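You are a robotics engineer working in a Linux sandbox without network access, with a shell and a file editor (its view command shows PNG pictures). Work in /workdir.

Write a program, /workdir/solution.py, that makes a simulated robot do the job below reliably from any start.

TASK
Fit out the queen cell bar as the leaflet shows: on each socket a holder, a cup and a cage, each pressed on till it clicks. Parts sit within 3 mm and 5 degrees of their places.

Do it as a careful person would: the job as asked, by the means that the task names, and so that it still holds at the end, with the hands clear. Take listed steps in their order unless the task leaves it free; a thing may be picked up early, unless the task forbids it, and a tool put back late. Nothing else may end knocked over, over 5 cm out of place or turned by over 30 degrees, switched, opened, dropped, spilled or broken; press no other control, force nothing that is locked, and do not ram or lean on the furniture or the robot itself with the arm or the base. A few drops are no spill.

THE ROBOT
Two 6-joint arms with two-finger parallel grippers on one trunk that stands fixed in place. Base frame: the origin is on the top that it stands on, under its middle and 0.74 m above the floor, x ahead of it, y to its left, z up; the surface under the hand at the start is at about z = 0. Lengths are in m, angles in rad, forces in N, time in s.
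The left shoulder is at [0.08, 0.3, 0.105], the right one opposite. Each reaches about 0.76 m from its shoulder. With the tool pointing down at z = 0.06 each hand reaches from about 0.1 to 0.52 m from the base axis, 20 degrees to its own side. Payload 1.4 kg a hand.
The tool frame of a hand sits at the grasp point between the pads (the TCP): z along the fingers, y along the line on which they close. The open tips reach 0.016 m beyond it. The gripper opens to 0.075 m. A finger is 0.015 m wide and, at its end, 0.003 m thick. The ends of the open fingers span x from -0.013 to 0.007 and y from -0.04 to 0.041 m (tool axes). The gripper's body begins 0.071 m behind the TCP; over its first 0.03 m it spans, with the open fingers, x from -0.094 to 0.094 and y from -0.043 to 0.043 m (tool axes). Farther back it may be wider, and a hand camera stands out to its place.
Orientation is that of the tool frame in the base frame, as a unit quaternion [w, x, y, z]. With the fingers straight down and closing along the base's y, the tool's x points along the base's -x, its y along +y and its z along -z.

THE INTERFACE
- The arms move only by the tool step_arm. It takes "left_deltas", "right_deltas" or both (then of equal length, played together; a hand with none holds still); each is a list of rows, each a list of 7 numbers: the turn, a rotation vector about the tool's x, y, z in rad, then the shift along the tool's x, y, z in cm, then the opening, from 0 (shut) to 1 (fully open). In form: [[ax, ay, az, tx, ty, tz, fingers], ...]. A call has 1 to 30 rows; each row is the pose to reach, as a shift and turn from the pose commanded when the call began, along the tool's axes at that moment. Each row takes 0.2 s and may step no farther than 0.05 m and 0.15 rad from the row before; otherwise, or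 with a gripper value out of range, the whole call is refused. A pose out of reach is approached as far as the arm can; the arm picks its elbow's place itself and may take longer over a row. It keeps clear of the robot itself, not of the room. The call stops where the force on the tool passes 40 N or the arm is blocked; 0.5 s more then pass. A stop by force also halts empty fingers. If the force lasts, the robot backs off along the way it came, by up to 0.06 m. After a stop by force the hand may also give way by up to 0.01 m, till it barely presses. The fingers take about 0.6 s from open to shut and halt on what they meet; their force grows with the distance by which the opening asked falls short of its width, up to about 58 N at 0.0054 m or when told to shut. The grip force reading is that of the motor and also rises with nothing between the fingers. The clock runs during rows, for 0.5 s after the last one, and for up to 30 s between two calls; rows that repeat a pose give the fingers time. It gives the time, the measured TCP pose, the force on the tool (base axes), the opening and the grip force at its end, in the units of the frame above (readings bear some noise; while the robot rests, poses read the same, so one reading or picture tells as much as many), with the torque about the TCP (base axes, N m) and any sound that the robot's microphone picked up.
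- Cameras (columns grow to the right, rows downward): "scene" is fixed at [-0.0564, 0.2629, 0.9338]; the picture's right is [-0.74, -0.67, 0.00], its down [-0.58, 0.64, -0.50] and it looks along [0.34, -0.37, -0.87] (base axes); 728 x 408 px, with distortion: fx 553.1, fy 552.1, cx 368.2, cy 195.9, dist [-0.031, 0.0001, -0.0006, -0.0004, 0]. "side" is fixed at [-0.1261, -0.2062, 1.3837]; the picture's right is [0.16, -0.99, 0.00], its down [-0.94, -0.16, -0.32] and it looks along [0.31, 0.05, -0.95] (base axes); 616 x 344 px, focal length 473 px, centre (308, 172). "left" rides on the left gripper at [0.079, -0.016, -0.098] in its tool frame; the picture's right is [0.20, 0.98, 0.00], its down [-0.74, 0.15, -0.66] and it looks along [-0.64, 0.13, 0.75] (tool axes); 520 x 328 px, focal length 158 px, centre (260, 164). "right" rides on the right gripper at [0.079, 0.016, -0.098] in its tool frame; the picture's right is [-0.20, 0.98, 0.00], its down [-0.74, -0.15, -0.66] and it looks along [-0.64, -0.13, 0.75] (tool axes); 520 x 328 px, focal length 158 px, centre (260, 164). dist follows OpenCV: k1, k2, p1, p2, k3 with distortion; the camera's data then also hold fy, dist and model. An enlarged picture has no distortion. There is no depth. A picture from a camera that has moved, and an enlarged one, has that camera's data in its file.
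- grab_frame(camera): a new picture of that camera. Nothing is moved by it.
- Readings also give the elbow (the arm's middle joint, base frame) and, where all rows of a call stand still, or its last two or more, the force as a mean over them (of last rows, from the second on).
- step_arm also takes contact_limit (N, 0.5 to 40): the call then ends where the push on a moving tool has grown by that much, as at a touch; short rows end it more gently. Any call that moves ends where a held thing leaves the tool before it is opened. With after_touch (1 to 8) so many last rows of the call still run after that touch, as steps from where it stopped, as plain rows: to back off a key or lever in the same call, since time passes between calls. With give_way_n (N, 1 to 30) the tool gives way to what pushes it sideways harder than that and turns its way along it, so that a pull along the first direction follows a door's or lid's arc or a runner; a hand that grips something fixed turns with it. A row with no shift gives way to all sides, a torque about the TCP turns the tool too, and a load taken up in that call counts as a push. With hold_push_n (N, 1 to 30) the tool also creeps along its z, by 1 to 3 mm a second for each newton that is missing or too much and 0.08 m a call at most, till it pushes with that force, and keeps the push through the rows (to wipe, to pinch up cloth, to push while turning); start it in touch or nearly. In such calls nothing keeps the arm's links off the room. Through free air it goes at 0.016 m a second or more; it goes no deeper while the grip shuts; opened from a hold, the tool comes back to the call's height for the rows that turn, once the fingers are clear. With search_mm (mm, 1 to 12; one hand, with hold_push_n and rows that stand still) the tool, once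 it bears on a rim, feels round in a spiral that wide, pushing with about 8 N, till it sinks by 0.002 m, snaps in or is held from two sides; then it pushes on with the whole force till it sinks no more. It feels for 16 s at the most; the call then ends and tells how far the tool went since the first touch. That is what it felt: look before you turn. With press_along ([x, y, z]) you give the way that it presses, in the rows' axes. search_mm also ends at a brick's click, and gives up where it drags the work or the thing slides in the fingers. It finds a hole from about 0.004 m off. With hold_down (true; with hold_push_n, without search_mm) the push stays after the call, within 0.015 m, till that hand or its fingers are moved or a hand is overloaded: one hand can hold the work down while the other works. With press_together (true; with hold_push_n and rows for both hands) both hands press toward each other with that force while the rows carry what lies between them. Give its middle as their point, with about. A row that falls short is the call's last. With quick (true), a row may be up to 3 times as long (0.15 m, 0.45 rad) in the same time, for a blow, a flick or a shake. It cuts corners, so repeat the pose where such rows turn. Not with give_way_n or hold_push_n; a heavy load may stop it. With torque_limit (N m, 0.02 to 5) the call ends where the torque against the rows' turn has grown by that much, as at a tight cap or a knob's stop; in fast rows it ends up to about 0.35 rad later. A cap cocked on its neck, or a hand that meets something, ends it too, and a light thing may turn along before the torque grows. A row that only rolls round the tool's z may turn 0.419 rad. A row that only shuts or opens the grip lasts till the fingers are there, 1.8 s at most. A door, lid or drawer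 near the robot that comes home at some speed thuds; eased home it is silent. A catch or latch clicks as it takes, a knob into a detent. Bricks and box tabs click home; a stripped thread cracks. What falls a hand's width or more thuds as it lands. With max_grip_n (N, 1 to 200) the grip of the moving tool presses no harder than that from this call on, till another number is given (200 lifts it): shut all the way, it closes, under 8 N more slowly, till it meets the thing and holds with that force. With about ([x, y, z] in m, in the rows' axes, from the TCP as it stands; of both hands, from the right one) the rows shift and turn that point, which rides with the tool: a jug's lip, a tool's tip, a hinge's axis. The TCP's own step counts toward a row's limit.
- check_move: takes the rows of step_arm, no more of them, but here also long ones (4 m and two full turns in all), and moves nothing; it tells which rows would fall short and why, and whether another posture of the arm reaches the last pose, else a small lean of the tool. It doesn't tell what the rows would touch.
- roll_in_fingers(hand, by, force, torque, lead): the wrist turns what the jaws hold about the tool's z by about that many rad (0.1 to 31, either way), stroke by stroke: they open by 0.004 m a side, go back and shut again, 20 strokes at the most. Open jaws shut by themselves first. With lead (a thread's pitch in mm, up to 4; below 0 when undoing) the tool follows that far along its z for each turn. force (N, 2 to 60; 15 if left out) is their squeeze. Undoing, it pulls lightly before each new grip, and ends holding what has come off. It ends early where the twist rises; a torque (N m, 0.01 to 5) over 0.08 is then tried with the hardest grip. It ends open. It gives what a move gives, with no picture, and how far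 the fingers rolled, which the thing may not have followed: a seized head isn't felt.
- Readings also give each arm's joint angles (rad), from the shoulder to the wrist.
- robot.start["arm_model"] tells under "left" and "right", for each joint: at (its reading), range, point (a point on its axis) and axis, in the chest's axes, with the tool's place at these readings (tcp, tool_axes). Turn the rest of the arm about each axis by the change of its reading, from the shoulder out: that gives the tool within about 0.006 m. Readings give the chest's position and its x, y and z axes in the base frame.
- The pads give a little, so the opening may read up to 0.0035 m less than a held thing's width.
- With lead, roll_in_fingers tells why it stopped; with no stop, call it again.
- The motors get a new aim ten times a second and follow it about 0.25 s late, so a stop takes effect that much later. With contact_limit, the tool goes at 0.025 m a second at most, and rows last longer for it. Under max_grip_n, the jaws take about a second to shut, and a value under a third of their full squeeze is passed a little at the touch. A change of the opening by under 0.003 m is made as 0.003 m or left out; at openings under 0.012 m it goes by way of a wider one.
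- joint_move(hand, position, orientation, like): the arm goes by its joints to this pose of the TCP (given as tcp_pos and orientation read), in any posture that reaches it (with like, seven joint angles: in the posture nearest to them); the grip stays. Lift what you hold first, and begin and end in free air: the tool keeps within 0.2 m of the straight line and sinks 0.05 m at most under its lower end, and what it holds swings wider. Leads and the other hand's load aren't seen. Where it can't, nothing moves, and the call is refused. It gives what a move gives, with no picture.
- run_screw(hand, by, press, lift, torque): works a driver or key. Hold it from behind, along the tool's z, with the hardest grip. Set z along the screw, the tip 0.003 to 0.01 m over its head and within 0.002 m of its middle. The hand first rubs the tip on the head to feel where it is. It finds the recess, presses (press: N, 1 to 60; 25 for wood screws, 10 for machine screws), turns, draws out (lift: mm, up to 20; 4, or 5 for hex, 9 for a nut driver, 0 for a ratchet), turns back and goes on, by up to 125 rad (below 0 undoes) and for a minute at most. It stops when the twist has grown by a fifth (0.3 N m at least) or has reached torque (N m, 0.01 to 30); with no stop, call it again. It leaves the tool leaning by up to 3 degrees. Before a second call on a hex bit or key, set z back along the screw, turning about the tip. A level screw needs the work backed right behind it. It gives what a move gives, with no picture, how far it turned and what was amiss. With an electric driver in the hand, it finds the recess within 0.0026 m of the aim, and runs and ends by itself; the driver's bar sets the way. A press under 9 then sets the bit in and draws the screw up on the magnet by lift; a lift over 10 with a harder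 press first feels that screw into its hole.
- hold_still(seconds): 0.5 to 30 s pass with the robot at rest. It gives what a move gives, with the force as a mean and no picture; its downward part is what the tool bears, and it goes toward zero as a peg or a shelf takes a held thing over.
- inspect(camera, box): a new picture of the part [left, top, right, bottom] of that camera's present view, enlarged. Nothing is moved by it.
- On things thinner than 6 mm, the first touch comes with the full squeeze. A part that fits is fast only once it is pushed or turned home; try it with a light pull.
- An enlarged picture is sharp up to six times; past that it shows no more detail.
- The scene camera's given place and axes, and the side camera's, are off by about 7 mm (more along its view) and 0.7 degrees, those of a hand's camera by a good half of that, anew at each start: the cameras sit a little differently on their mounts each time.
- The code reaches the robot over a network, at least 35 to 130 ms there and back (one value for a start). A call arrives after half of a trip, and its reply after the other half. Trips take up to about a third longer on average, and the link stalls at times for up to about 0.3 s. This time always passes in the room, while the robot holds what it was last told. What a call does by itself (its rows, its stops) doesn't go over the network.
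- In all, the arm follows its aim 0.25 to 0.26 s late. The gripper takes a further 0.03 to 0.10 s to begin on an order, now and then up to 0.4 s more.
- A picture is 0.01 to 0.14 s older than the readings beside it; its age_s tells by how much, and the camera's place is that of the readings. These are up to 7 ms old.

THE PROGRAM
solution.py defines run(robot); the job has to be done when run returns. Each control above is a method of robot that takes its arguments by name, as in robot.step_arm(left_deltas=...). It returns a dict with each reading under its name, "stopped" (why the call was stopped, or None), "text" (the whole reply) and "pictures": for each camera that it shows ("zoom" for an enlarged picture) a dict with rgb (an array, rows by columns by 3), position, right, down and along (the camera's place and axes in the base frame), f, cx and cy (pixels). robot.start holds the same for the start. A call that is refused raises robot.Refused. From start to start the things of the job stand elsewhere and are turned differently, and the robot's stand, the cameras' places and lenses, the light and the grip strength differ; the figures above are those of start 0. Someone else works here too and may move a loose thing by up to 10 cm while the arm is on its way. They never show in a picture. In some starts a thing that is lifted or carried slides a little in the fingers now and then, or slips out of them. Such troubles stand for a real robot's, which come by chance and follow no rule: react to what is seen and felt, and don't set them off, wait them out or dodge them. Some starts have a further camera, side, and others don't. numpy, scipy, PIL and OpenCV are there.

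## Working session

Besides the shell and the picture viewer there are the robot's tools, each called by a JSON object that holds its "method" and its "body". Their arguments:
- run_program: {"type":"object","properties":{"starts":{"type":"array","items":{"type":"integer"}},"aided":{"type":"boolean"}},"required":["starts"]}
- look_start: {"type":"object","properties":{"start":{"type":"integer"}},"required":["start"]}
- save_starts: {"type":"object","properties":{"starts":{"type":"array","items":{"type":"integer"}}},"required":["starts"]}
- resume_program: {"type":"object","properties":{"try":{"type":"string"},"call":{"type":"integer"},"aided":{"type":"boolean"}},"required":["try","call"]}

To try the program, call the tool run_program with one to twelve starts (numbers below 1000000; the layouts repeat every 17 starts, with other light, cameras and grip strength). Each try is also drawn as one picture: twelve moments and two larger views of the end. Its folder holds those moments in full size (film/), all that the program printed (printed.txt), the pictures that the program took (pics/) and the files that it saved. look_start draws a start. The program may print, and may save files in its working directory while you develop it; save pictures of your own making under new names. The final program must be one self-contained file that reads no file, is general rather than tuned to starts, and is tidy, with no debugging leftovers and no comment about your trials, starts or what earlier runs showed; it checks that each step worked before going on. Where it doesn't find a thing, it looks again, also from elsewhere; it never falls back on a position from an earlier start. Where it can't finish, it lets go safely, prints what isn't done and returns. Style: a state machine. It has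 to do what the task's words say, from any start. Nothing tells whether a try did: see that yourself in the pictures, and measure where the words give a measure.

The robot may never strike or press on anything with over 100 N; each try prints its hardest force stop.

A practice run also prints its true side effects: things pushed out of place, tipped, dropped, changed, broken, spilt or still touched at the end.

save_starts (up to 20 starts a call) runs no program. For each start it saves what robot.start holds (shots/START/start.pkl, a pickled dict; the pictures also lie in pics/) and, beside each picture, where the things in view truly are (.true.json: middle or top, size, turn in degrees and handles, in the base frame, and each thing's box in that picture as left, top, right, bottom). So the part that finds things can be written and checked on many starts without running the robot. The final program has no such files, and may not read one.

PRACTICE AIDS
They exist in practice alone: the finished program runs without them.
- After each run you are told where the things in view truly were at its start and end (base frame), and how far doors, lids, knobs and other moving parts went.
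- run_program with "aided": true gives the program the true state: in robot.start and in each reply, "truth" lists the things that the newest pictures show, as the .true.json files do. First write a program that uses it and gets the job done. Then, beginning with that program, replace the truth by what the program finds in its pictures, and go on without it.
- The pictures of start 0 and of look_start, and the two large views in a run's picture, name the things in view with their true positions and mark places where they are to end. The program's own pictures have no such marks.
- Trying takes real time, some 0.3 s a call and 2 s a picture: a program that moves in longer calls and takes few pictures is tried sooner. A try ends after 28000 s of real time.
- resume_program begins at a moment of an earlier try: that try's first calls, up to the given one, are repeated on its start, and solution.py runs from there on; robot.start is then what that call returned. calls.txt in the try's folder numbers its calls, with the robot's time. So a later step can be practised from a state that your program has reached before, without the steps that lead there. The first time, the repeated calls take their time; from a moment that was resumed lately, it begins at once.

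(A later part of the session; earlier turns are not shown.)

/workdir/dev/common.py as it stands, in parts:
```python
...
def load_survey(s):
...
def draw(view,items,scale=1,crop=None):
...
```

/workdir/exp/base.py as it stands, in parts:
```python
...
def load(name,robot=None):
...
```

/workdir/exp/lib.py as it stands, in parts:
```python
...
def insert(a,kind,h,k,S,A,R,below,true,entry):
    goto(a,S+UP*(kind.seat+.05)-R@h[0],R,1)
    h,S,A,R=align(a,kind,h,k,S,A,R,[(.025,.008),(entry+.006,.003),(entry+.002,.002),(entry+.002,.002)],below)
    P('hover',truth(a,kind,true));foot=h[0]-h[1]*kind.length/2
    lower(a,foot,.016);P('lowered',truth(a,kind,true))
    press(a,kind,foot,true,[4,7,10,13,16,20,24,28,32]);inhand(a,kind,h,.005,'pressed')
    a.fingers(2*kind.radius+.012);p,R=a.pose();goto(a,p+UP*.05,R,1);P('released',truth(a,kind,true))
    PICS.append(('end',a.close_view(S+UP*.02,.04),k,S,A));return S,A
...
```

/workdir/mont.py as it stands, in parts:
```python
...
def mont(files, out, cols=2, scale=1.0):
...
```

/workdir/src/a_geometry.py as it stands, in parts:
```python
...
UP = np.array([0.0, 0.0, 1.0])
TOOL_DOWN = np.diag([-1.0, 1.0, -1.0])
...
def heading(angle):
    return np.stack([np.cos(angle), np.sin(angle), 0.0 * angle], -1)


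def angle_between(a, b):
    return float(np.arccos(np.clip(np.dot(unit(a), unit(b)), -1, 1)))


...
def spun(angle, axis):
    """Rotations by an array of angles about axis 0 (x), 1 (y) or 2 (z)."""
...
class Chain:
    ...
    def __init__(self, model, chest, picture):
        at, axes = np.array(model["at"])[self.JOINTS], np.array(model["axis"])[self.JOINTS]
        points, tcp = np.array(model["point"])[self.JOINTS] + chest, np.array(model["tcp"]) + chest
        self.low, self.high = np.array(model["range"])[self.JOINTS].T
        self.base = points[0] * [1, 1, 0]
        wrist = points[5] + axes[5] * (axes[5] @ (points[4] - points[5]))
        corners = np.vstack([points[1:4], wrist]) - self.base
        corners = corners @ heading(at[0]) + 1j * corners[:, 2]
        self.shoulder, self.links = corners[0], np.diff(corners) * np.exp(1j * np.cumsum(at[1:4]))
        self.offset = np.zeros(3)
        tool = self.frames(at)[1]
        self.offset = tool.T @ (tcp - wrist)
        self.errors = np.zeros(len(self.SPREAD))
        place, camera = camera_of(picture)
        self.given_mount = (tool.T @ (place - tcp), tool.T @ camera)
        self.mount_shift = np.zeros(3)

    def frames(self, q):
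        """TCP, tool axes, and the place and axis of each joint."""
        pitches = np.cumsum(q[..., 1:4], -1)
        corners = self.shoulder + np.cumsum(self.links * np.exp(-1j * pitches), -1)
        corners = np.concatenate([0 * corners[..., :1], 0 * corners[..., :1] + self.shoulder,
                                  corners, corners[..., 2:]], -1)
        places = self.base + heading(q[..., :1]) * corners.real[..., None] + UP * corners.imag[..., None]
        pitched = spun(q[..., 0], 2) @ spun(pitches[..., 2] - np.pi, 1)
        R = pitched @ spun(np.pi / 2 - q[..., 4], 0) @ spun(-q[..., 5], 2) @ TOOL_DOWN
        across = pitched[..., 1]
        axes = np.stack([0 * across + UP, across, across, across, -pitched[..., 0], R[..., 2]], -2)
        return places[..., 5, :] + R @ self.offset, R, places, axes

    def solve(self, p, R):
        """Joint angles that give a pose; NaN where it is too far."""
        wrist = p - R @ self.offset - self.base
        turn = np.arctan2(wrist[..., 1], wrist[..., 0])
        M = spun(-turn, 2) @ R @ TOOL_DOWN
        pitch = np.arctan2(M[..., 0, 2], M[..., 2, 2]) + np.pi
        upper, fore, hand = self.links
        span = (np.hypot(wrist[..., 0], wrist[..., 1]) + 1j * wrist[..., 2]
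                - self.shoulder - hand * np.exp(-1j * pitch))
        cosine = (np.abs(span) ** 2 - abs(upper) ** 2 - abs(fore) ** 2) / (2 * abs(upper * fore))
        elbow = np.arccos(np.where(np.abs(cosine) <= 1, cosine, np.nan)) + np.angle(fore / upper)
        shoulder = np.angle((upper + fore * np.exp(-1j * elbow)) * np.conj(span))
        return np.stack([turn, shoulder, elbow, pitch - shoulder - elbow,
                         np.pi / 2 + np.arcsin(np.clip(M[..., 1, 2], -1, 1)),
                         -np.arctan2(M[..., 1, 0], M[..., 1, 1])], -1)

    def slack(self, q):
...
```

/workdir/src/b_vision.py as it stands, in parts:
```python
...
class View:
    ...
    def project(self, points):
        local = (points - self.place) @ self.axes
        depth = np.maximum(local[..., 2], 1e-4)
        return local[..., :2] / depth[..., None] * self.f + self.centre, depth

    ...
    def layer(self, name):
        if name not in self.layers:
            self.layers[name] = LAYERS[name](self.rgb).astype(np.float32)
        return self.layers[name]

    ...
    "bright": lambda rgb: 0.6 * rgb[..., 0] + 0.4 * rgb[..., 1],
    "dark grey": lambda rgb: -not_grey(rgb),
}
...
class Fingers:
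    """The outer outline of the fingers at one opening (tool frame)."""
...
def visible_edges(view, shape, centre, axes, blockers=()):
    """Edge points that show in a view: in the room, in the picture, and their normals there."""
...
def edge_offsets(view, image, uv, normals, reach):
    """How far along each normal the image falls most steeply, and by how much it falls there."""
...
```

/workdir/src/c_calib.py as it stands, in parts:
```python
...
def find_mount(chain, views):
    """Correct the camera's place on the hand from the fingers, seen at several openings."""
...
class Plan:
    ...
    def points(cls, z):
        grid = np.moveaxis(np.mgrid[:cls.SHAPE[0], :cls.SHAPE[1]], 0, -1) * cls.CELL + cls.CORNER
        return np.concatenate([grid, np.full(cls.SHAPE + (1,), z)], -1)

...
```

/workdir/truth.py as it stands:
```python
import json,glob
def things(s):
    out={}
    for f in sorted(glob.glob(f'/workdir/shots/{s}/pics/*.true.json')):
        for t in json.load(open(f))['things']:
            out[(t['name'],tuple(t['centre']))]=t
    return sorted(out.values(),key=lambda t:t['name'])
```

```bash
cd /workdir && cat exp/base.py exp/lib.py dev/common.py dev/t1.py dev/t4.py; python3 -c "
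import pickle,numpy as np
d=pickle.load(open('shots/0/start.pkl','rb'))
for s in ('left','right'):
    m=d['arm_model'][s]
    print(s)
    for k in m: print(k,np.round(np.array(m[k]),3).tolist())
print(d.keys())
"
```

```text
import pickle,os,time
np.set_printoptions(precision=2,suppress=True,linewidth=200)
VIEWS=[(0,.22,.16,0,0,0),(0,.31,.14,-.2,-.3,.4),(30,.32,.13,0,.25,-.5),(55,.33,.15,0,-.2,.3),(65,.19,.13,-.15,0,-.4),(30,.2,.12,.35,0,.6),(30,.22,.1,-.1,.35,0)]
def survey(robot,sides=('right','left')):
    arms={h:Arm(robot,h) for h in sides};views=[]
    for h,a in arms.items():
        sg=-1 if h=='right' else 1
        for i,(az,r,z,pitch,side,roll) in enumerate(VIEWS+([(-35,.3,.15,0,0,-.3)] if sg<0 else [])):
            A=rot([0,0,-sg*np.radians(az)])
            p=np.array([.06,sg*.3,0])+A@[r,0,z]; R=A@rot([0,-pitch,0])@rot([-sg*side,0,0])@rot([0,0,-sg*roll])@TOOL_DOWN
            q=a.chain.solve(p,R,a.chain.at)
            if q is None: print('noik',h,i);continue
            a.go(q)
            if i==0:
                gv=[];home=q
                for o in(.075,.025,0):
                    a.fingers(o);gv.append(a.view_of(a.picture(190,110,140)))
                print(h,'mount',find_mount(a.chain,gv),a.chain.mount_shift*1e3)
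            views.append(a.wide_view())
        a.go(home);a.home=home
    adj=rough_calibration([a.chain for a in arms.values()],views)
    return arms,views,adj
def save(name,obj):
    def strip(o):
        if isinstance(o,Arm): d=dict(o.__dict__);d.pop('robot');d.pop('reply',0);d['chain']=strip(d['chain']);return ('#Arm',d)
        if isinstance(o,Chain): return ('#Chain',o.__dict__)
        if isinstance(o,View):
            d=dict(o.__dict__);d['layers']={};d['chain']=strip(d['chain']);d['rgb']=d['rgb'].astype(np.float16);return('#View',d)
        if isinstance(o,dict): return {k:strip(v) for k,v in o.items()}
        if isinstance(o,(list,tuple)): return [strip(v) for v in o]
        return o
    pickle.dump(strip(obj),open(name,'wb'))
def load(name,robot=None):
    chains={}
    def build(o):
        if isinstance(o,tuple) and o[0] in('#Arm','#Chain','#View'):
            if o[0]=='#Chain' and id(o[1]) in chains: return chains[id(o[1])]
            x=object.__new__({'#Arm':Arm,'#Chain':Chain,'#View':View}[o[0]]);x.__dict__.update(o[1])
            if o[0]=='#Chain': chains[id(o[1])]=x
            else: x.chain=build(x.chain)
            if o[0]=='#Arm': x.robot=robot;x.clicks=0
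            if o[0]=='#View': x.rgb=x.rgb.astype(np.float32)
            return x
        if isinstance(o,dict): return {k:build(v) for k,v in o.items()}
        if isinstance(o,list): return [build(v) for v in o]
        return o
    return build(pickle.load(open(name,'rb')))
def toolR(az,tilt):
    "camera on side az (deg); tilt>0: camera down"
    return rot([0,0,np.radians(az-180)])@rot([0,-np.radians(tilt),0])@TOOL_DOWN
def goto(a,p,R,rounds=2,tol=.004):
    q=a.chain.readings_for(np.array(p,float),R,a.q)
    if q is None: q=a.chain.readings_for(np.array(p,float),R,a.chain.at)
    if q is None: print('NO IK',p);return False
    a.go(q)
    if rounds>1: a.place(np.zeros(3),np.array(p,float),R,rounds=rounds-1)
    return True
def sound(r): return [l for l in r['text'].split('\n') if not l.startswith(('left','right','chest','time_s'))]
LOG=[];PICS=[]
def P(*a): print(*a,file=open('log.txt','a'))
def tr(r,kind,near):
    T=[t for t in r.get('truth') or [] if t['name'].endswith(kind.name)]
    if not T: return None
    t=min(T,key=lambda t:np.linalg.norm(np.array(t['centre'])-near));return np.array(t['centre'])*1e3,t['tilt']
def truth(a,kind,near): return tr(a.robot.inspect(camera='scene',box=[0,0,728,408]),kind,near)
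def find(a,kind,c,ax,reach,spin=0,tag=''):
    ends=[c-ax*kind.length/2,c+ax*kind.length/2]
    v=a.close_view(ends,kind.radius+reach)
    s,c1,A=best_match(v,kind,[(c,frame_of(rot([0,0,np.radians(d)])@ax)) for d in np.arange(-spin,spin+1,8)],reach)
    f=Fit([v],kind,c1,A,belief(.006,[.03,.03,.15] if abs(ax[2])<.5 else .02))
    P(tag,'find',kind.name,'%.2f %.2f'%(s,f.support),f.centre*1e3,f.axis);PICS.append((tag,v,kind.name,f.centre,f.axes));return f.centre,f.axis
def pick(a,kind,c,ax,R,ct,force,gap):
    a.fingers(gap)
    goto(a,c-R@ct+UP*.07,R,1)
    for h,reach in((.03,.012),(.012,.005),(0,.003)):
        a.place(ct,c+UP*h,R,.0015,.001 if h==0 else .002,rounds=4);c,ax1=find(a,kind,c,ax,reach,8*(abs(ax[2])<.5),'pick%.3f'%h)
        if abs(ax[2])<.5:
            R=turn_onto(ax*[1,1,0],ax1*[1,1,0])@R;ax=ax1
        p,Rn=a.pose();P(' in tool',Rn.T@(c-p)*1e3,'want',ct*1e3)
    r=a.fingers(0,max_grip_n=force);P('grip',a.gap,r[a.side+'_grasp_force'],sound(r))
    p,Rn=a.pose();h=[Rn.T@(c-p)*[1,0,1],unit(Rn.T@ax*[1,0,1])]
    goto(a,p+UP*.06,Rn,1);return inhand(a,kind,h,.004,'lift')[0]
def inhand(a,kind,h,reach,tag,extra=None):
    p,R=a.pose();c,ax=p+R@h[0],R@h[1]
    v=a.close_view([c-ax*kind.length/2,c+ax*kind.length/2]+(extra or []),kind.radius+.006)
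    s,c1,A=best_match(v,kind,[(c,frame_of(rot(v.tool[:,1]*d)@ax)) for d in(0,-.1,.1)],[reach,.001,reach],frame=v.tool)
    f=Fit([v],kind,c1,A,belief([.003,.0005,.003],[.02,.1,.02],v.tool))
    h=[v.tool.T@(f.centre-v.tcp),v.tool.T@f.axis]
    P(tag,'inhand %.2f %.2f'%(s,f.support),h[0]*1e3,'gamma %.1f side %.1f'%(np.degrees(np.arctan2(h[1][0],-h[1][2])),np.degrees(h[1][1])),'gap',a.gap);PICS.append((tag,v,kind.name,f.centre,f.axes))
    return h,v,f
def socket(a,k,S,A,reach,block,v2,tag):
    v=a.close_view([S-A[:,0]*.075,S+A[:,0]*.075],.02);sh=Bar(k)
    s,c,_=best_match(v,sh,[(S,A)],reach,block)
    f=Fit([v]+v2,sh,c,A,belief(.006,.015),block)
    P(tag,'bar %.2f %.2f'%(s,f.support),f.centre*1e3,np.degrees(rotvec(f.axes@A.T)));PICS.append((tag,v,k,f.centre,f.axes));return f.centre,f.axes
def state(a,tag,kind=None,near=None):
    r=a.reply;p,R=a.pose()
    P(tag,'p',p*1e3,'aim-q',(a.aim-a.q)*1e3,'F',r[a.side+'_force'],'T',r[a.side+'_wrist_torque'],sound(r),truth(a,kind,near) if kind else '')
    LOG.append((tag,a.q.copy(),a.aim.copy(),r[a.side+'_force'],r[a.side+'_wrist_torque']))
def align(a,kind,h,k,S,A,R,heights,below):
    for hh,reach in heights:
        R=turn_onto(R@h[1],UP)@R
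        c=S+UP*(kind.seat-Bar.TOP+hh)
        a.place(h[0]-h[1]*kind.length/2,c-UP*kind.length/2,R,.0005 if hh<.012 else .002,.0015,.015,5)
        h,v,f=inhand(a,kind,h,.002,'al%.3f'%hh)
        block=[(kind,f.centre,f.axis)]+[(b,S+A[:,0]*(x-Bar.SOCKETS[k])+UP*(b.seat-Bar.TOP),UP) for x in Bar.SOCKETS for b in below]
        S,A=socket(a,k,S,A,reach,block,[v],'al%.3f'%hh)
        P(' foot rel seat',(f.centre-f.axis*kind.length/2-S-UP*(kind.seat-Bar.TOP-kind.length/2))*1e3,'tilt %.1f'%np.degrees(angle_between(f.axis,A[:,2])))
    return h,S,A,R

def lower(a,point,most,lagmax=.003,tag=''):
    p,R=a.pose();x=p+R@point;q0=a.q.copy()
    J=a.chain.jacobian(q0+a.chain.bias(q0),x);dq=np.linalg.solve(J,[0,0,-1,0,0,0])
    way=np.sign(dq)*(np.abs(dq)>.3);lead=np.where(way>0,a.trail[1],-a.trail[-1])*np.abs(way)
    for dz in np.arange(.002,most,.002):
        a.command(q0+dq*dz+lead);a.rest();p,R=a.pose();m=p+R@point-x
        P(tag,'lower %.0f'%(dz*1e3),m*1e3,a.reply[a.side+'_force'],a.clicks)
        if m[2]+dz>lagmax: return True
    return False
def press(a,kind,point,true,forces):
    p,R=a.pose();x=p+R@point;c0=a.clicks
    for F in forces:
        p,Rn=a.pose();z=(p+Rn@point)[2]
        goal=a.chain.readings_for(np.r_[x[:2],z]-R@point,R,a.q)
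        dq=np.linalg.solve(a.chain.jacobian(a.q),[0,0,-1,0,0,0]);way=np.sign(dq)*(np.abs(dq)>.3)*[0,1,1,0,0,0]
        a.push(point,goal+way*Arm.FRICTION,-UP*F);p,Rn=a.pose()
        P('F',F,(p+Rn@point-x)*1e3,np.degrees(rotvec(Rn@R.T)),a.reply[a.side+'_force'],a.clicks-c0,truth(a,kind,true))
        if a.clicks>c0 and F>=20: break
    a.command(a.q);a.rest()
def insert(a,kind,h,k,S,A,R,below,true,entry):
    goto(a,S+UP*(kind.seat+.05)-R@h[0],R,1)
    h,S,A,R=align(a,kind,h,k,S,A,R,[(.025,.008),(entry+.006,.003),(entry+.002,.002),(entry+.002,.002)],below)
    P('hover',truth(a,kind,true));foot=h[0]-h[1]*kind.length/2
    lower(a,foot,.016);P('lowered',truth(a,kind,true))
    press(a,kind,foot,true,[4,7,10,13,16,20,24,28,32]);inhand(a,kind,h,.005,'pressed')
    a.fingers(2*kind.radius+.012);p,R=a.pose();goto(a,p+UP*.05,R,1);P('released',truth(a,kind,true))
    PICS.append(('end',a.close_view(S+UP*.02,.04),k,S,A));return S,A
def standup(a,kind,h,spot,R,true):
    foot=h[0]-h[1]*kind.length/2;spot=np.array(spot)
    goto(a,spot+UP*.09-R@foot,R,1);h=inhand(a,kind,h,.003,'turned')[0];foot=h[0]-h[1]*kind.length/2
    P('tilt',np.degrees(angle_between(R@h[1],UP)))
    a.place(foot,spot+UP*.03,R);a.place(foot,spot+UP*.006,R);lower(a,foot,.02);a.command(a.q)
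    P('down',truth(a,kind,true));p,R=a.pose();c=p+R@h[0]
    a.fingers(2*kind.radius+.016);P('open',truth(a,kind,true));goto(a,p+UP*.02,R,1);goto(a,p+UP*.09,R,1);P('left',truth(a,kind,true));return c
import sys,pickle,time,glob,json; sys.path.insert(0,'/workdir')
from mont import mont
from truth import things
for _f in sorted(glob.glob('/workdir/src/*.py')): exec(compile(open(_f).read(),_f,'exec'))
np.set_printoptions(precision=2,suppress=True,linewidth=200)
def load_survey(s):
    d=pickle.load(open(f'/workdir/runs/007_start{s}/log.pkl','rb'));st=pickle.load(open(f'/workdir/shots/{s}/start.pkl','rb'))
    chains={h:Chain(d['model'][h],np.array(d['chest']),st['pictures'][h]) for h in('right','left')}
    views=[];gv={}
    for h,ch in chains.items():
        white=white_of([st['pictures'][h]]+[L['pic'] for L in d['log'] if L['hand']==h])
        for L in d['log']:
            if L['hand']!=h: continue
            q=np.array(L['r'][h+'_joint angles'])[Chain.JOINTS]
            views.append(View(L['pic'],white,ch,ch.readings_of(L['pic'],q),np.clip((L['q']-q)/[.003,.008,.01,.008,.008,.008],-1,1),0.))
        gv[h]=[View(p,white,ch,ch.readings_of(p,np.array(r[h+'_joint angles'])[Chain.JOINTS]),0.,r[h+'_finger_gap']) for r,p in d['grip'][h][:2]]
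    return chains,views,gv
def draw(view,items,scale=1,crop=None):
    im=np.clip(view.rgb,0,255).astype(np.uint8)[:,:,::-1]
    im=cv2.resize(im,None,fx=scale,fy=scale,interpolation=cv2.INTER_CUBIC);U=[]
    for it in items:
        _,uv,n=visible_edges(view,*it);U.append(uv)
        for u in uv: cv2.circle(im,tuple(int(round(x)) for x in (u+.5)*scale-.5),0 if scale<2 else 1,(255,0,255),-1)
    if crop:
        c=((view.project(items[0][1])[0]+.5)*scale).astype(int);im=np.pad(im,((crop,crop),(crop,crop),(0,0)));c=np.clip(c,0,np.array(im.shape[1::-1])-2*crop)
        im=im[c[1]:c[1]+2*crop,c[0]:c[0]+2*crop]
    return np.ascontiguousarray(im)
exec(open('/workdir/exp/base.py').read())
def bgr(v): return np.ascontiguousarray(np.clip(v.rgb,0,255).astype(np.uint8)[:,:,::-1])
def sheet(run,sel=None,cols=3,scale=1,out='/workdir/v/a.png'):
    d=load(run+'/state.pkl');ims=[]
    for i,(tag,v,k,c,A) in enumerate(d['pics']):
        if sel is not None and i not in sel: continue
        im=draw(v,[(Bar(k) if isinstance(k,int) else {x.name:x for x in KINDS}[k],c,A)])
        cv2.putText(im,'%d %s'%(i,tag),(5,15),0,.5,(0,255,255),1);ims.append(im)
    mont(ims,out,cols,scale);return d
from common import *
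for s in (0,1,3,4,7,11,14,15):
    chains,views,gv=load_survey(s);t=time.time()
    for h,ch in chains.items(): print(s,h,'%.2f'%find_mount(ch,gv[h]),ch.mount_shift*1e3,end=' ')
    t1=time.time();adj=rough_calibration(list(chains.values()),views)
    T=things(s);e=[]
    for k,m in enumerate(adj.marks):
        X=np.array([t['centre'] for t in T if t['name'].endswith(m['name'])]);n=sum(x[1]==k for x in adj.sightings)
        if len(X): d=X-m['place'];d=d[np.linalg.norm(d,axis=1).argmin()];e.append('%s%d(%.0f,%.0f)'%(m['name'][0],n,d[0]*1e3,d[1]*1e3))
    print('t %.1f %.1f'%(t1-t,time.time()-t1),len(adj.sightings),'rms',np.median(np.abs(adj.misses),0),'patches',sum(m['name']=='patch' for m in adj.marks),'\n  ',' '.join(e))
from common import *
old={};exec(open('old_geometry.py').read(),old)
d=pickle.load(open('/workdir/runs/007_start0/log.pkl','rb'));st=pickle.load(open('/workdir/shots/0/start.pkl','rb'))
for h in('right','left'):
    a=Chain(d['model'][h],np.array(d['chest']),st['pictures'][h]);b=old['Chain'](d['model'][h],np.array(d['chest']),st['pictures'][h])
    q=np.random.default_rng(0).uniform([-1,-.5,.5,-1,.5,-2],[1,1.3,2.2,1.5,2.6,2],(500,6));p,R,_,_=a.frames(q)
    print(a.shoulder,a.links,a.offset,max(np.abs(b.frames(x)[0]-y).max() for x,y in zip(q,p)),max(np.abs(b.frames(x)[1]-y).max() for x,y in zip(q,R)),np.percentile(np.abs(a.solve(p,R)-q).max(1),[50,90,100]),np.abs(a.gravity_load(q[0])-b.gravity_load(q[0])).max())
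    e=[]
    for L in d['log']:
        if L['hand']==h:
            q=np.array(L['r'][h+'_joint angles'])[Chain.JOINTS];e.append(np.r_[(a.readings_of(L['pic'],q)-q)*1e3,(a.frames(q)[0]-L['r'][h+'_tcp_pos'])*1e3])
    print(np.abs(e).max(0))
t=time.time();a.readings_for(np.tile(p,(8,1)),np.tile(R,(8,1,1)));print(time.time()-t)
t=time.time();a.pose(q);print(time.time()-t)
left
at [0.009, 0.437, 0.0, 1.345, 1.371, 1.556, 0.018]
range [[-2.583, 3.019], [-1.536, 2.059], [0.0, 0.0], [0.035, 3.054], [-1.536, 1.536], [0.035, 3.107], [-2.059, 2.059]]
point [[0.06, 0.3, -0.041], [0.08, 0.3, 0.0], [0.08, 0.3, 0.0], [0.192, 0.299, 0.239], [0.444, 0.297, 0.246], [0.482, 0.296, 0.172], [0.443, 0.296, 0.137]]
axis [[0.0, 0.0, -1.0], [0.009, 1.0, 0.0], [0.0, 0.0, 0.0], [0.009, 1.0, 0.0], [0.009, 1.0, 0.0], [1.0, -0.009, -0.012], [0.012, 0.014, 1.0]]Traceback (most recent call last):
    return bound(*args, **kwds)
numpy._core._exceptions._UFuncOutputCastingError: Cannot cast ufunc 'multiply' output from dtype('float64') to dtype('bool') with casting rule 'same_kind'

During handling of the above exception, another exception occurred:

Traceback (most recent call last):
  File "<string>", line 7, in <module>
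    for k in m: print(k,np.round(np.array(m[k]),3).tolist())
                        ~~~~~~~~^^^^^^^^^^^^^^^^^^
numpy._core._exceptions._UFuncOutputCastingError: Cannot cast ufunc 'multiply' output from dtype('float64') to dtype('bool') with casting rule 'same_kind'
```

View /workdir/start0/pics/000_scene.png

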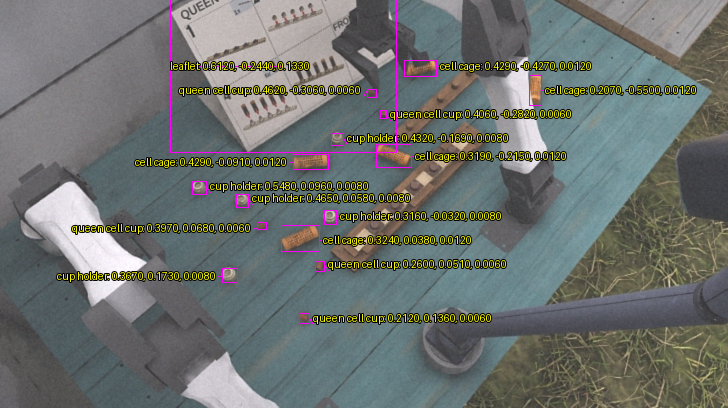

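```bash
cd /workdir && python3 -c "
import pickle,numpy as np
d=pickle.load(open('shots/0/start.pkl','rb'))
for s in ('left','right'):
    m=d['arm_model'][s]
    print(s)
    for k in m: print(k,m[k])
print(d.keys())
"; python3 -c "
import sys; sys.path.insert(0,'/workdir')
from truth import things
import numpy as np
for s in range(17):
    T=things(s)
    print(s, ' | '.join('%s:'%n+' '.join('(%d,%d,%d)'%tuple(np.array(t['centre'])*1e3) for t in T if t['name'].endswith(n)) for n in ('bar','holder','cup','cage')))
"; cat truth.py
```

```text
left
at [0.00873, 0.4372, 0.0, 1.34547, 1.37113, 1.55631, 0.0185]
range [[-2.58309, 3.01942], [-1.53589, 2.05949], [0.0, 0.0], [0.03491, 3.05433], [-1.53589, 1.53589], [0.03491, 3.10669], [-2.05949, 2.05949]]
point [[0.06, 0.3, -0.0409], [0.08, 0.2998, 0.0], [0.08, 0.2998, 0.0], [0.1918, 0.2988, 0.2392], [0.4439, 0.2966, 0.2463], [0.4825, 0.2963, 0.1718], [0.4426, 0.2962, 0.137]]
axis [[0.0, 0.0, -1.0], [0.0087, 1.0, 0.0], [0.0, 0.0, 0.0], [0.0087, 1.0, 0.0], [0.0087, 1.0, 0.0], [0.9999, -0.0087, -0.0124], [0.0125, 0.0144, 0.9998]]
slides [False, False, False, False, False, False, False]
tcp [0.3969, 0.2939, 0.0066]
tool_axes [[-0.9999, -0.0098, 0.0126], [-0.01, 0.9998, -0.0142], [-0.0125, -0.0144, -0.9998]]
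right
at [0.0103, 0.45361, 0.0, 1.28613, 1.41825, 1.55963, 0.0192]
range [[-2.58309, 3.01942], [-1.53589, 2.05949], [0.0, 0.0], [0.03491, 3.05433], [-1.53589, 1.53589], [0.03491, 3.10669], [-2.05949, 2.05949]]
point [[0.06, -0.3, -0.0409], [0.08, -0.2998, 0.0], [0.08, -0.2998, 0.0], [0.1957, -0.2986, 0.2373], [0.4473, -0.296, 0.2553], [0.4855, -0.2956, 0.1806], [0.4455, -0.2957, 0.146]]
axis [[0.0, 0.0, 1.0], [-0.0102, 0.9999, 0.0], [0.0, 0.0, 0.0], [-0.0102, 0.9999, 0.0], [-0.0102, 0.9999, 0.0], [-0.9998, -0.0102, 0.0165], [-0.0167, 0.011, -0.9998]]
slides [False, False, False, False, False, False, False]
tcp [0.3993, -0.2938, 0.0157]
tool_axes [[-0.9998, 0.009, 0.0168], [0.0091, 0.9999, 0.0108], [-0.0167, 0.011, -0.9998]]
dict_keys(['stopped', 'text', 'time_s', 'left_tcp_pos', 'left_orientation', 'left_force', 'left_wrist_torque', 'left_finger_gap', 'left_grasp_force', 'left_joint angles', 'left_elbow', 'right_tcp_pos', 'right_orientation', 'right_force', 'right_wrist_torque', 'right_finger_gap', 'right_grasp_force', 'right_joint angles', 'right_elbow', 'chest position', 'chest axes', 'pictures', 'arm_model'])
0 bar: | holder:(316,-32,8) (432,-169,8) (367,173,8) (465,58,8) (548,96,8) | cup:(212,136,6) (260,51,6) (462,-306,6) (397,68,6) (406,-282,6) | cage:(324,38,12) (207,-550,12) (319,-215,12) (429,-91,12) (429,-427,12)
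1 bar: | holder:(233,193,8) (285,69,8) (317,-156,8) (346,67,8) (454,-120,8) | cup:(394,77,6) (523,110,6) (410,-119,6) (275,-175,6) (397,-169,6) | cage:(284,-376,12) (325,-29,12) (417,-400,12) (286,-296,33) (284,-242,11)
2 bar:(235,-230,24) | holder:(377,200,8) (404,19,8) (444,-224,8) (307,-184,8) (380,-144,8) | cup:(112,-85,6) (435,-43,6) (361,12,6) (420,-307,6) (298,-266,6) | cage:(289,-380,11) (464,-467,12) (256,-549,12) (159,-456,12) (338,-618,12)
3 bar: | holder:(245,-131,8) (98,95,8) (345,5,8) (221,136,8) (271,-177,8) | cup:(267,168,6) (324,47,6) (283,1,6) (334,-364,6) (323,169,6) | cage:(320,-283,12) (239,-62,12) (195,-383,11) (119,-488,12) (120,-586,12)
4 bar:(235,-180,24) | holder:(92,15,8) (481,165,8) (372,39,8) (256,164,8) (450,65,8) | cup:(383,-19,6) (304,-195,6) (351,-77,6) (332,205,6) (299,178,6) | cage:(223,-485,12) (436,-430,12) (312,-263,18) (427,-299,12) (359,-634,12)
5 bar: | holder:(277,206,8) (297,-96,8) (430,-189,8) (188,-214,8) (407,-257,8) | cup:(424,-60,6) (360,-46,6) (382,61,6) (354,132,6) (366,-102,6) | cage:(331,-160,12) (426,-121,12) (281,-496,12) (178,-396,12) (287,-375,12)
6 bar:(235,-180,24) | holder:(335,1,8) (175,134,8) (121,75,8) (401,-207,8) (422,-305,8) | cup:(321,116,6) (402,-73,6) (432,165,6) (449,78,6) (288,-287,6) | cage:(412,-149,12) (321,-210,12) (410,-565,12) (455,-425,12) (399,-378,11)
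7 bar:(235,170,24) | holder:(405,297,8) (459,375,8) (460,458,8) (450,540,8) (336,259,8) | cup:(431,208,6) (339,537,6) (289,167,6) (263,552,6) (303,104,6) | cage:(140,43,12) (357,170,12) (284,-1,11) (136,-147,12) (398,-222,12)
8 bar: | holder:(303,-43,8) (157,237,8) (463,238,8) (409,-267,8) (315,335,8) | cup:(440,34,6) (259,216,6) (327,192,6) (413,348,6) (449,-7,6) | cage:(162,-269,12) (264,-270,12) (436,-146,12) (346,22,12) (248,-420,12)
9 bar:(235,-130,24) | holder:(334,-79,8) (436,-33,8) (293,-131,8) (366,110,8) (413,-283,8) | cup:(180,191,6) (157,-28,6) (224,120,6) (308,270,6) (359,-132,6) | cage:(285,-242,11) (441,-189,12) (227,-379,12) (447,-405,12) (236,-526,12)
10 bar: | holder:(347,158,8) (263,-138,8) (255,39,8) (143,104,8) (383,104,8) | cup:(261,123,6) (169,64,6) (385,-165,6) (251,-219,6) (110,164,6) | cage:(303,-158,12) (212,-563,12) (313,-554,12) (245,-311,12) (338,-382,12)
11 bar:(235,-230,24) | holder:(160,2,8) (269,45,8) (212,31,8) (354,-263,8) (531,-10,8) | cup:(445,120,6) (309,-202,6) (450,-219,6) (430,-316,6) | cage:(418,-67,12) (462,-260,12) (380,-131,12) (109,-420,12) (437,-429,12)
12 bar: | holder:(281,155,8) (373,199,8) (315,-170,8) (306,220,8) (147,-430,8) | cup:(266,-191,6) (92,3,6) (284,-7,6) (370,-180,6) | cage:(221,-511,12) (325,56,12) (388,-458,12) (402,-257,12) (334,-197,12)
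13 bar: | holder:(362,-119,8) (350,39,8) (375,-27,8) (272,84,8) (340,184,8) | cup:(310,27,6) (480,168,6) (158,189,6) (434,-39,6) (455,-220,6) | cage:(263,-530,12) (398,-214,12) (306,-180,12) (413,-425,12) (306,-356,11)
14 bar: | holder:(345,191,8) (292,37,8) (268,227,8) (126,-192,8) (352,77,8) | cup:(281,-3,6) (336,420,6) (348,-80,6) (397,295,6) (243,-53,6) | cage:(179,-260,12) (220,-338,12) (388,-176,12) (346,-26,12) (292,-160,19)
15 bar: | holder:(253,142,8) (283,226,8) (278,-45,8) (407,-92,8) (146,-406,8) | cup:(392,-12,6) (184,201,6) (247,-116,6) (320,130,6) (203,-355,6) | cage:(420,-295,11) (272,-150,12) (340,-521,12) (339,-27,12) (312,-132,11)
16 bar: | holder:(269,67,8) (380,-111,8) (192,27,8) (314,-63,8) (412,-155,8) | cup:(493,15,6) (328,-164,6) (438,-87,6) (399,-363,6) (239,20,6) | cage:(138,-473,12) (348,-291,16) (395,-464,12) (188,-603,12) (330,-243,11)
import json,glob
def things(s):
    out={}
    for f in sorted(glob.glob(f'/workdir/shots/{s}/pics/*.true.json')):
        for t in json.load(open(f))['things']:
            out[(t['name'],tuple(t['centre']))]=t
    return sorted(out.values(),key=lambda t:t['name'])
```

```bash
cd /workdir && python3 - <<'E'
import re
s=open('src/a_geometry.py').read()
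s=s.replace('''        self.base = points[0] * [1, 1, 0]
''','''        self.base = points[0] * [1, 1, 0]
        self.sign = np.sign(axes[0, 2])      # the left arm is the right one's mirror image
''')
s=s.replace("corners = corners @ heading(at[0]) + 1j","corners = corners @ heading(self.sign * at[0]) + 1j")
s=s.replace("places = self.base + heading(q[..., :1]) * corners.real","places = self.base + heading(self.sign * q[..., :1]) * corners.real")
s=s.replace('''        pitched = spun(q[..., 0], 2) @ spun(pitches[..., 2] - np.pi, 1)
        R = pitched @ spun(np.pi / 2 - q[..., 4], 0) @ spun(-q[..., 5], 2) @ TOOL_DOWN
        across = pitched[..., 1]
        axes = np.stack([0 * across + UP, across, across, across, -pitched[..., 0], R[..., 2]], -2)
''','''        pitched = spun(self.sign * q[..., 0], 2) @ spun(pitches[..., 2] - np.pi, 1)
        R = pitched @ spun(self.sign * (np.pi / 2 - q[..., 4]), 0) @ spun(-self.sign * q[..., 5], 2) @ TOOL_DOWN
        across = pitched[..., 1]
        axes = np.stack([0 * across + self.sign * UP, across, across, across,
                         -self.sign * pitched[..., 0], self.sign * R[..., 2]], -2)
''')
s=s.replace('''        return np.stack([turn, shoulder, elbow, pitch - shoulder - elbow,
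                         np.pi / 2 + np.arcsin(np.clip(M[..., 1, 2], -1, 1)),
                         -np.arctan2(M[..., 1, 0], M[..., 1, 1])], -1)
''','''        return np.stack([self.sign * turn, shoulder, elbow, wrapped(pitch - shoulder - elbow),
                         np.pi / 2 + self.sign * np.arcsin(np.clip(M[..., 1, 2], -1, 1)),
                         -self.sign * np.arctan2(M[..., 1, 0], M[..., 1, 1])], -1)
''')
s=s.replace('''def angle_between(a, b):''','''def wrapped(angle):
    return (angle + np.pi) % (2 * np.pi) - np.pi


def angle_between(a, b):''')
open('src/a_geometry.py','w').write(s)
E
cd dev && python3 t4.py && python3 t1.py
```

```text
(0.02000099907295517+0.1052j) [ 0.  +0.26j -0.06+0.25j -0.  +0.07j] [0.04 0.   0.17] 0.0001281551544405346 0.0002466389246051359 [0.   0.   3.92] 0.284599399885999
[5.39 2.51 3.26 3.32 3.49 4.69 0.44 0.58 0.7 ]
(0.02000098385366246+0.1052j) [ 0.  +0.26j -0.06+0.24j -0.  +0.07j] [0.04 0.   0.17] 9.029150206563141e-05 0.00021129189890799205 [0.   0.   3.92] 0.28503006373123385
[5.77 5.04 5.27 2.97 2.33 3.97 0.2  0.46 0.35]
0.0065610408782958984
0.00022840499877929688
0 right 0.78 [-4.02 -3.65  2.57] 0 left 0.60 [-0.36  1.84  0.58] t 0.3 2.1 59 rms [0.22 0.3  0.01] patches 2 
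   h2(-7,-95) h6(14,0) h1(100,340) h2(91,36) h6(13,-0) h1(233,393) c4(13,-1) c3(13,-0) h1(18,272) h6(14,-1) h6(14,-2) c4(13,-2) c6(12,-1) h1(106,46) h1(109,-49) h2(15,-2) h1(14,-64) h1(5,-55) c2(12,-2)
1 right 0.82 [2.46 2.93 3.66] 1 left 0.92 [ 5.54 -7.24 -4.58] t 0.3 2.6 67 rms [0.23 0.22 0.01] patches 0 
   h2(-128,254) h3(-8,-0) h1(16,250) h7(-10,-0) h1(-6,62) h6(-8,-2) h2(84,219) c4(-9,-1) c6(-11,-1) c6(-8,-2) c4(-11,-1) h2(-132,268) h1(4,71) h7(-9,-2) h6(-8,-1) h1(13,88) h2(-8,-5) c2(-10,-1) c2(-6,-4) h2(-16,-109)
3 right 0.90 [ 1.99  1.33 -0.49] 3 left 0.98 [ 1.92 -1.08  0.24] t 0.2 1.9 56 rms [0.15 0.16 0.01] patches 1 
   h3(0,2) h4(0,-1) h6(-1,-1) c6(2,-1) c4(-2,-1) c4(-1,-1) c4(-1,0) h4(-1,-1) h4(-1,-2) c5(-2,-0) h1(-76,115) h1(160,421) h1(177,334) h4(0,-1) c3(-2,0) h1(-1,-2)
4 right 0.82 [-1.14 -1.89  2.99] 4 left 0.90 [-3.12 -1.24 -1.74] t 0.2 2.1 57 rms [0.21 0.29 0.01] patches 1 
   h5(17,4) c5(17,4) c5(16,3) c6(16,3) h1(-13,337) h2(-46,483) h1(-60,350) h6(19,6) c7(14,5) h4(15,4) h7(16,4) h3(19,6) c4(14,6)
7 right 0.74 [-1.68 -3.22  4.48] 7 left 0.82 [ 0.22  2.68 -2.15] t 0.3 1.5 49 rms [0.18 0.09 0.02] patches 3 
   h1(-8,186) c5(-3,7) c5(-4,7) h1(4,394) h1(-69,462) h2(202,204) h1(180,412) h1(220,384) h1(43,233) h2(-5,8) h6(-3,6) c1(-5,4) h2(-2,9) h2(-3,9) h5(-2,7) c2(-3,7) c1(-4,3) h1(-49,519) h1(205,426) h1(196,433) h1(196,239) h1(54,304)
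11 right 0.81 [ 3.54  2.5  -6.09] 11 left 0.85 [-1.05  1.4  -2.38] t 0.3 2.4 66 rms [0.21 0.32 0.01] patches 1 
   h2(-114,175) h1(5,1) h2(87,53) h1(132,154) h1(6,94) h9(0,-5) c6(-2,-4) c5(123,44) h3(4,-3) h2(-103,176) h5(0,-3) c2(-0,-3) c5(-1,-4) h6(-0,-4) h8(-0,-3) h3(5,-12) c2(4,-8) h1(-33,-126) c1(-4,-8)
14 right 0.76 [ 0.01 -1.08  1.65] 14 left 0.75 [ 4.57 -3.38 -2.15] t 0.2 2.2 63 rms [0.2  0.31 0.02] patches 2 
   h4(-122,218) h1(-35,189) h2(-0,103) c4(1,-5) c3(1,-5) c5(1,-4) h2(2,-4) h6(3,-3) h3(2,-4) h1(-83,65) h1(-200,-28) h3(1,-5) h1(-94,143) h3(2,-3) h4(1,-3) h5(1,-3) c4(2,-5) c1(-1,1) c4(1,-4) h1(-116,233) c1(-1,-0) c1(-1,-1) h1(-57,-28)
15 right 0.78 [ 0.44 -1.8   1.03] 15 left 0.88 [ 4.94  1.24 -8.  ] t 0.2 1.9 65 rms [0.21 0.11 0.01] patches 6 
   h4(3,9) h1(-188,148) h1(-145,63) h1(-68,-47) h7(1,7) c4(1,7) c5(0,5) c2(2,6) c2(-1,6) h2(-1,7) c4(-2,5) h1(71,84) h2(4,2) h5(-1,6) h3(-62,6) h3(-1,6) c2(1,7) c3(0,6) h1(74,63) h2(1,4)
```

```bash
cd /workdir/dev && cat > t5.py <<'E'
from common import *
ims=[]
for s in (0,7,14):
    chains,views,gv=load_survey(s)
    for h,ch in chains.items():
        print(s,h,find_mount(ch,gv[h]),[v.gap for v in gv[h]],[v.f for v in gv[h]])
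        if h=='left' or s==7:
            for v in gv[h]: ims.append(draw(v,[(Fingers(v.gap),v.tcp,v.tool)],1))
mont(ims,'/workdir/v/a.png',2,1.3)
E
python3 t5.py; cat ../mont.py
```

```text
0 right 0.7777777777777778 [0.075, 0.0243] [587.0, 587.0]
0 left 0.5972222222222222 [0.075, 0.0244] [587.0, 587.0]
7 right 0.7361111111111112 [0.0751, 0.0244] [587.0, 587.0]
7 left 0.8194444444444444 [0.0751, 0.0244] [587.0, 587.0]
14 right 0.7638888888888888 [0.0751, 0.0248] [587.0, 587.0]
14 left 0.746031746031746 [0.0751, 0.0244] [587.0, 587.0]
import sys, cv2, numpy as np
def mont(files, out, cols=2, scale=1.0):
    ims=[cv2.imread(f) if isinstance(f,str) else f for f in files]
    ims=[cv2.resize(i,None,fx=scale,fy=scale,interpolation=cv2.INTER_CUBIC) if scale!=1 else i for i in ims]
    h=max(i.shape[0] for i in ims); w=max(i.shape[1] for i in ims)
    rows=(len(ims)+cols-1)//cols
    M=np.zeros((rows*h,cols*w,3),np.uint8)
    for k,i in enumerate(ims):
        r,c=divmod(k,cols); M[r*h:r*h+i.shape[0],c*w:c*w+i.shape[1]]=i
    cv2.imwrite(out,M)
if __name__=='__main__':
    mont(sys.argv[4:],sys.argv[1],int(sys.argv[2]),float(sys.argv[3]))
```

View /workdir/v/a.png

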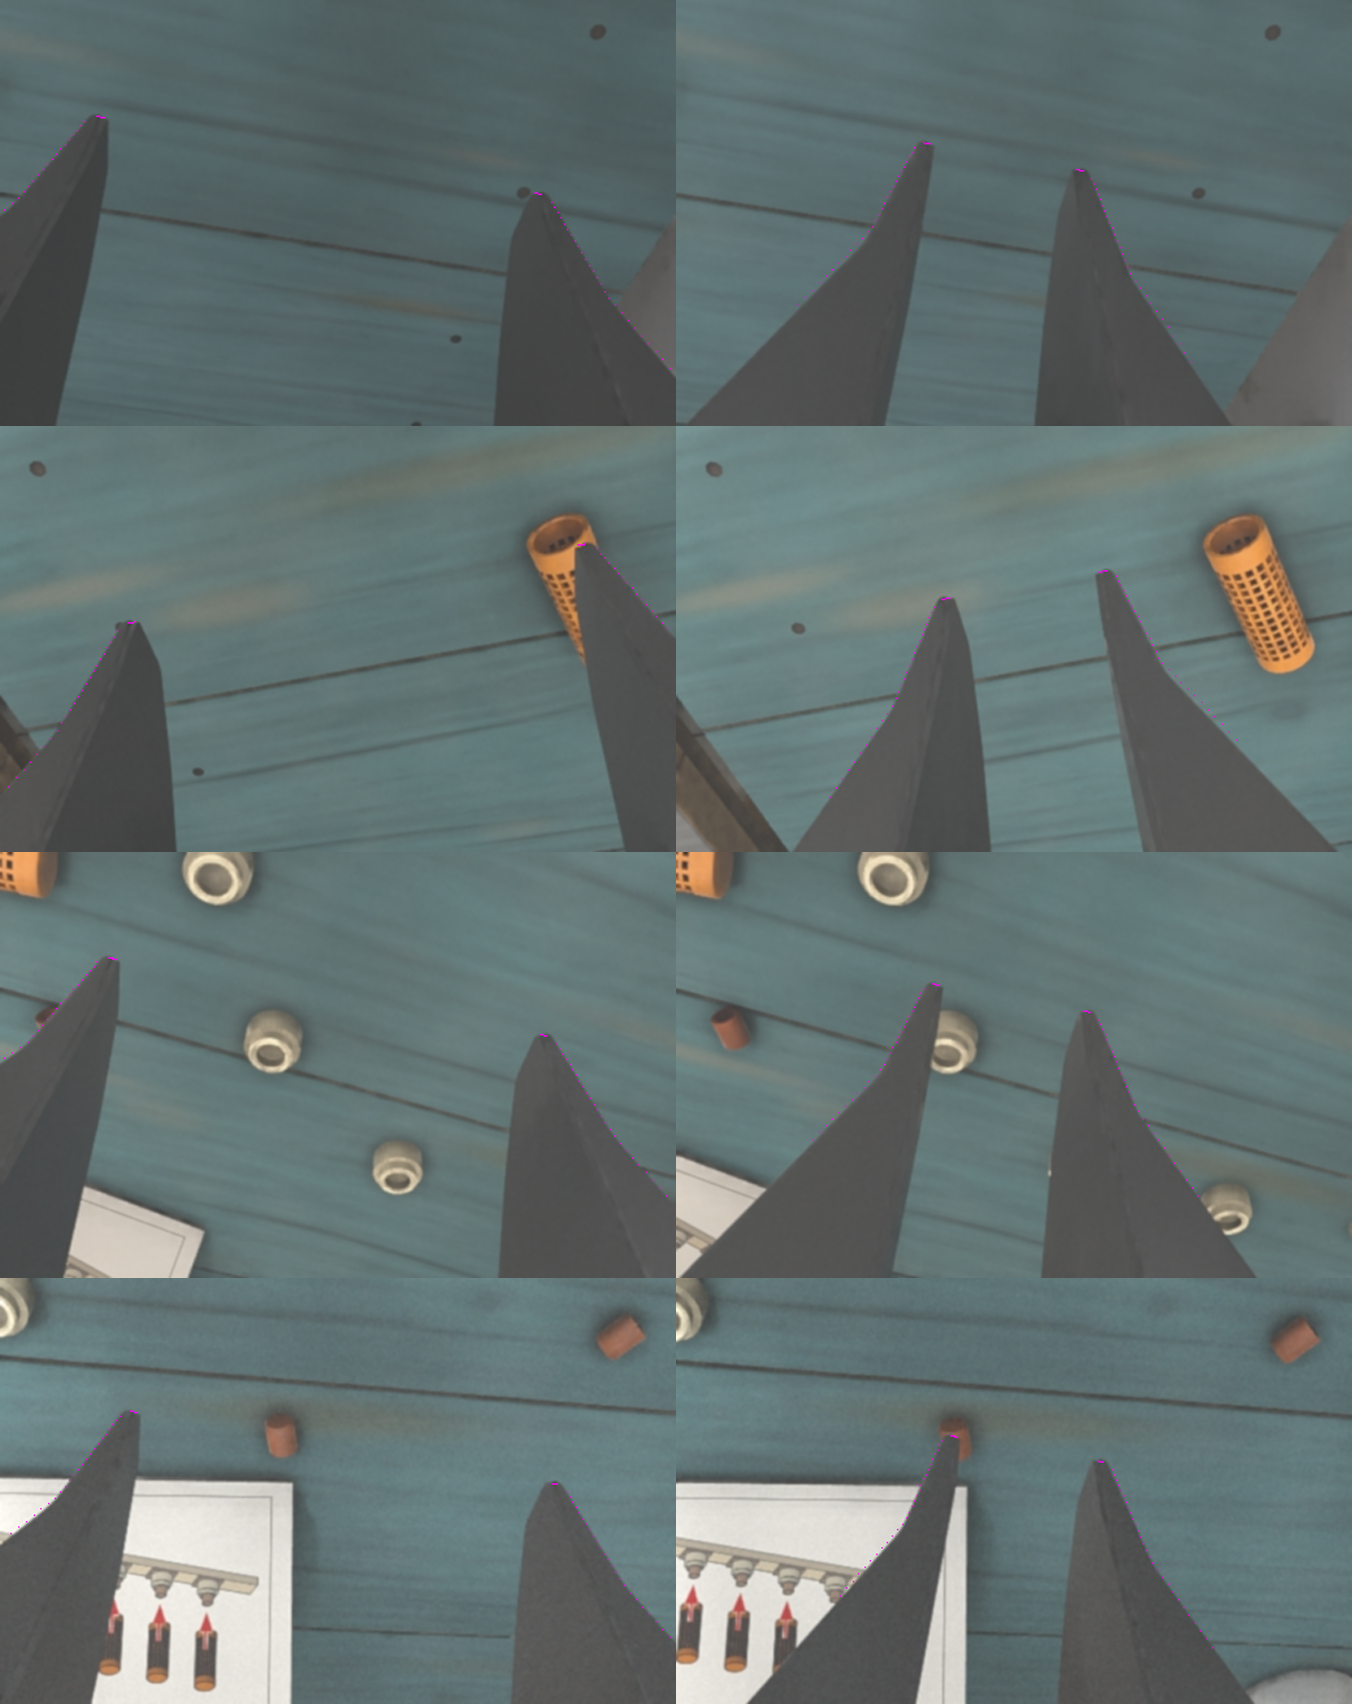

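```bash
cd /workdir/dev && cat > t6.py <<'E'
from common import *
from scipy.optimize import least_squares
data=[]
for s in (0,1,3,4,7,11,14,15):
    chains,views,gv=load_survey(s)
    for h,ch in chains.items():
        find_mount(ch,gv[h])
        for v in gv[h]:
            pts,uv,n=visible_edges(v,Fingers(v.gap),v.tcp,v.tool)
            m,f=edge_offsets(v,v.layer('dark grey'),uv,n,4.)
            loc=(pts-v.tcp)@v.tool; sc=v.f/v.project(pts)[1]
            for l,mm,ff,k in zip(loc,m,f,sc):
                if ff>10: data.append((l[2]*1e3,np.sign(l[1])*(1 if h=='right' else -1),v.gap>.05,mm/k*1e3))
D=np.array(data)
for z in np.unique(D[:,0].round(2)):
    print(z,*['%6.2f(%.2f)'%(np.median(x),np.median(np.abs(x-np.median(x)))) if len(x) else '   -   ' for sg in(-1,1) for g in(0,1) for x in [D[(np.abs(D[:,0]-z)<.02)&(D[:,1]==sg)&(D[:,2]==g),3]]])
E
python3 t6.py
```

```text
-26.5  -0.11(0.05)   0.29(0.00)  -0.19(0.17)  -0.05(0.00)
-25.0  -0.08(0.07)   0.26(0.00)  -0.24(0.17)  -0.08(0.00)
-23.5  -0.12(0.05)   0.02(0.28)  -0.29(0.13)  -0.11(0.00)
-22.0  -0.12(0.07)   0.11(0.07)  -0.27(0.15)  -0.11(0.01)
-20.5  -0.14(0.04)   0.08(0.10)  -0.23(0.14)  -0.13(0.00)
-19.0  -0.13(0.06)   0.09(0.08)  -0.29(0.13)  -0.14(0.07)
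-17.5  -0.15(0.04)   0.05(0.07)  -0.30(0.10)  -0.15(0.06)
-16.0  -0.16(0.04)   0.02(0.05)  -0.32(0.12)  -0.16(0.05)
-14.5  -0.17(0.04)   0.02(0.04)  -0.31(0.11)  -0.19(0.14)
-13.0  -0.18(0.03)   0.00(0.05)  -0.33(0.11)  -0.20(0.12)
-11.5  -0.18(0.03)   0.00(0.06)  -0.30(0.08)  -0.17(0.08)
-10.0  -0.07(0.04)   0.12(0.05)  -0.07(0.08)  -0.02(0.04)
-8.5  -0.07(0.04)   0.13(0.04)   0.01(0.08)   0.01(0.04)
-7.0  -0.07(0.04)   0.08(0.04)  -0.03(0.05)  -0.00(0.03)
-5.5  -0.08(0.04)   0.09(0.04)  -0.01(0.06)  -0.00(0.05)
-4.0  -0.09(0.05)   0.08(0.06)   0.01(0.06)   0.01(0.03)
-2.5  -0.09(0.04)   0.07(0.04)   0.01(0.06)   0.00(0.03)
-1.0  -0.08(0.04)   0.07(0.04)   0.01(0.05)   0.01(0.02)
0.5  -0.09(0.04)   0.06(0.02)  -0.02(0.05)  -0.01(0.03)
2.0  -0.10(0.02)   0.07(0.04)   0.00(0.05)  -0.02(0.03)
3.5  -0.09(0.02)   0.07(0.04)   0.00(0.03)  -0.01(0.02)
5.0  -0.10(0.05)   0.04(0.05)  -0.01(0.04)  -0.01(0.02)
6.5  -0.10(0.06)   0.04(0.04)   0.01(0.04)  -0.01(0.03)
8.0  -0.10(0.06)   0.06(0.04)   0.01(0.04)   0.03(0.04)
9.5  -0.11(0.06)   0.08(0.03)   0.01(0.05)  -0.00(0.04)
11.0  -0.10(0.07)   0.07(0.05)   0.01(0.04)  -0.01(0.06)
12.5  -0.11(0.09)   0.04(0.07)  -0.01(0.06)  -0.02(0.05)
14.0  -0.12(0.07)   0.06(0.10)  -0.03(0.03)  -0.03(0.05)
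16.0   0.16(0.11)   0.23(0.11)   0.04(0.16)  -0.02(0.17)
```

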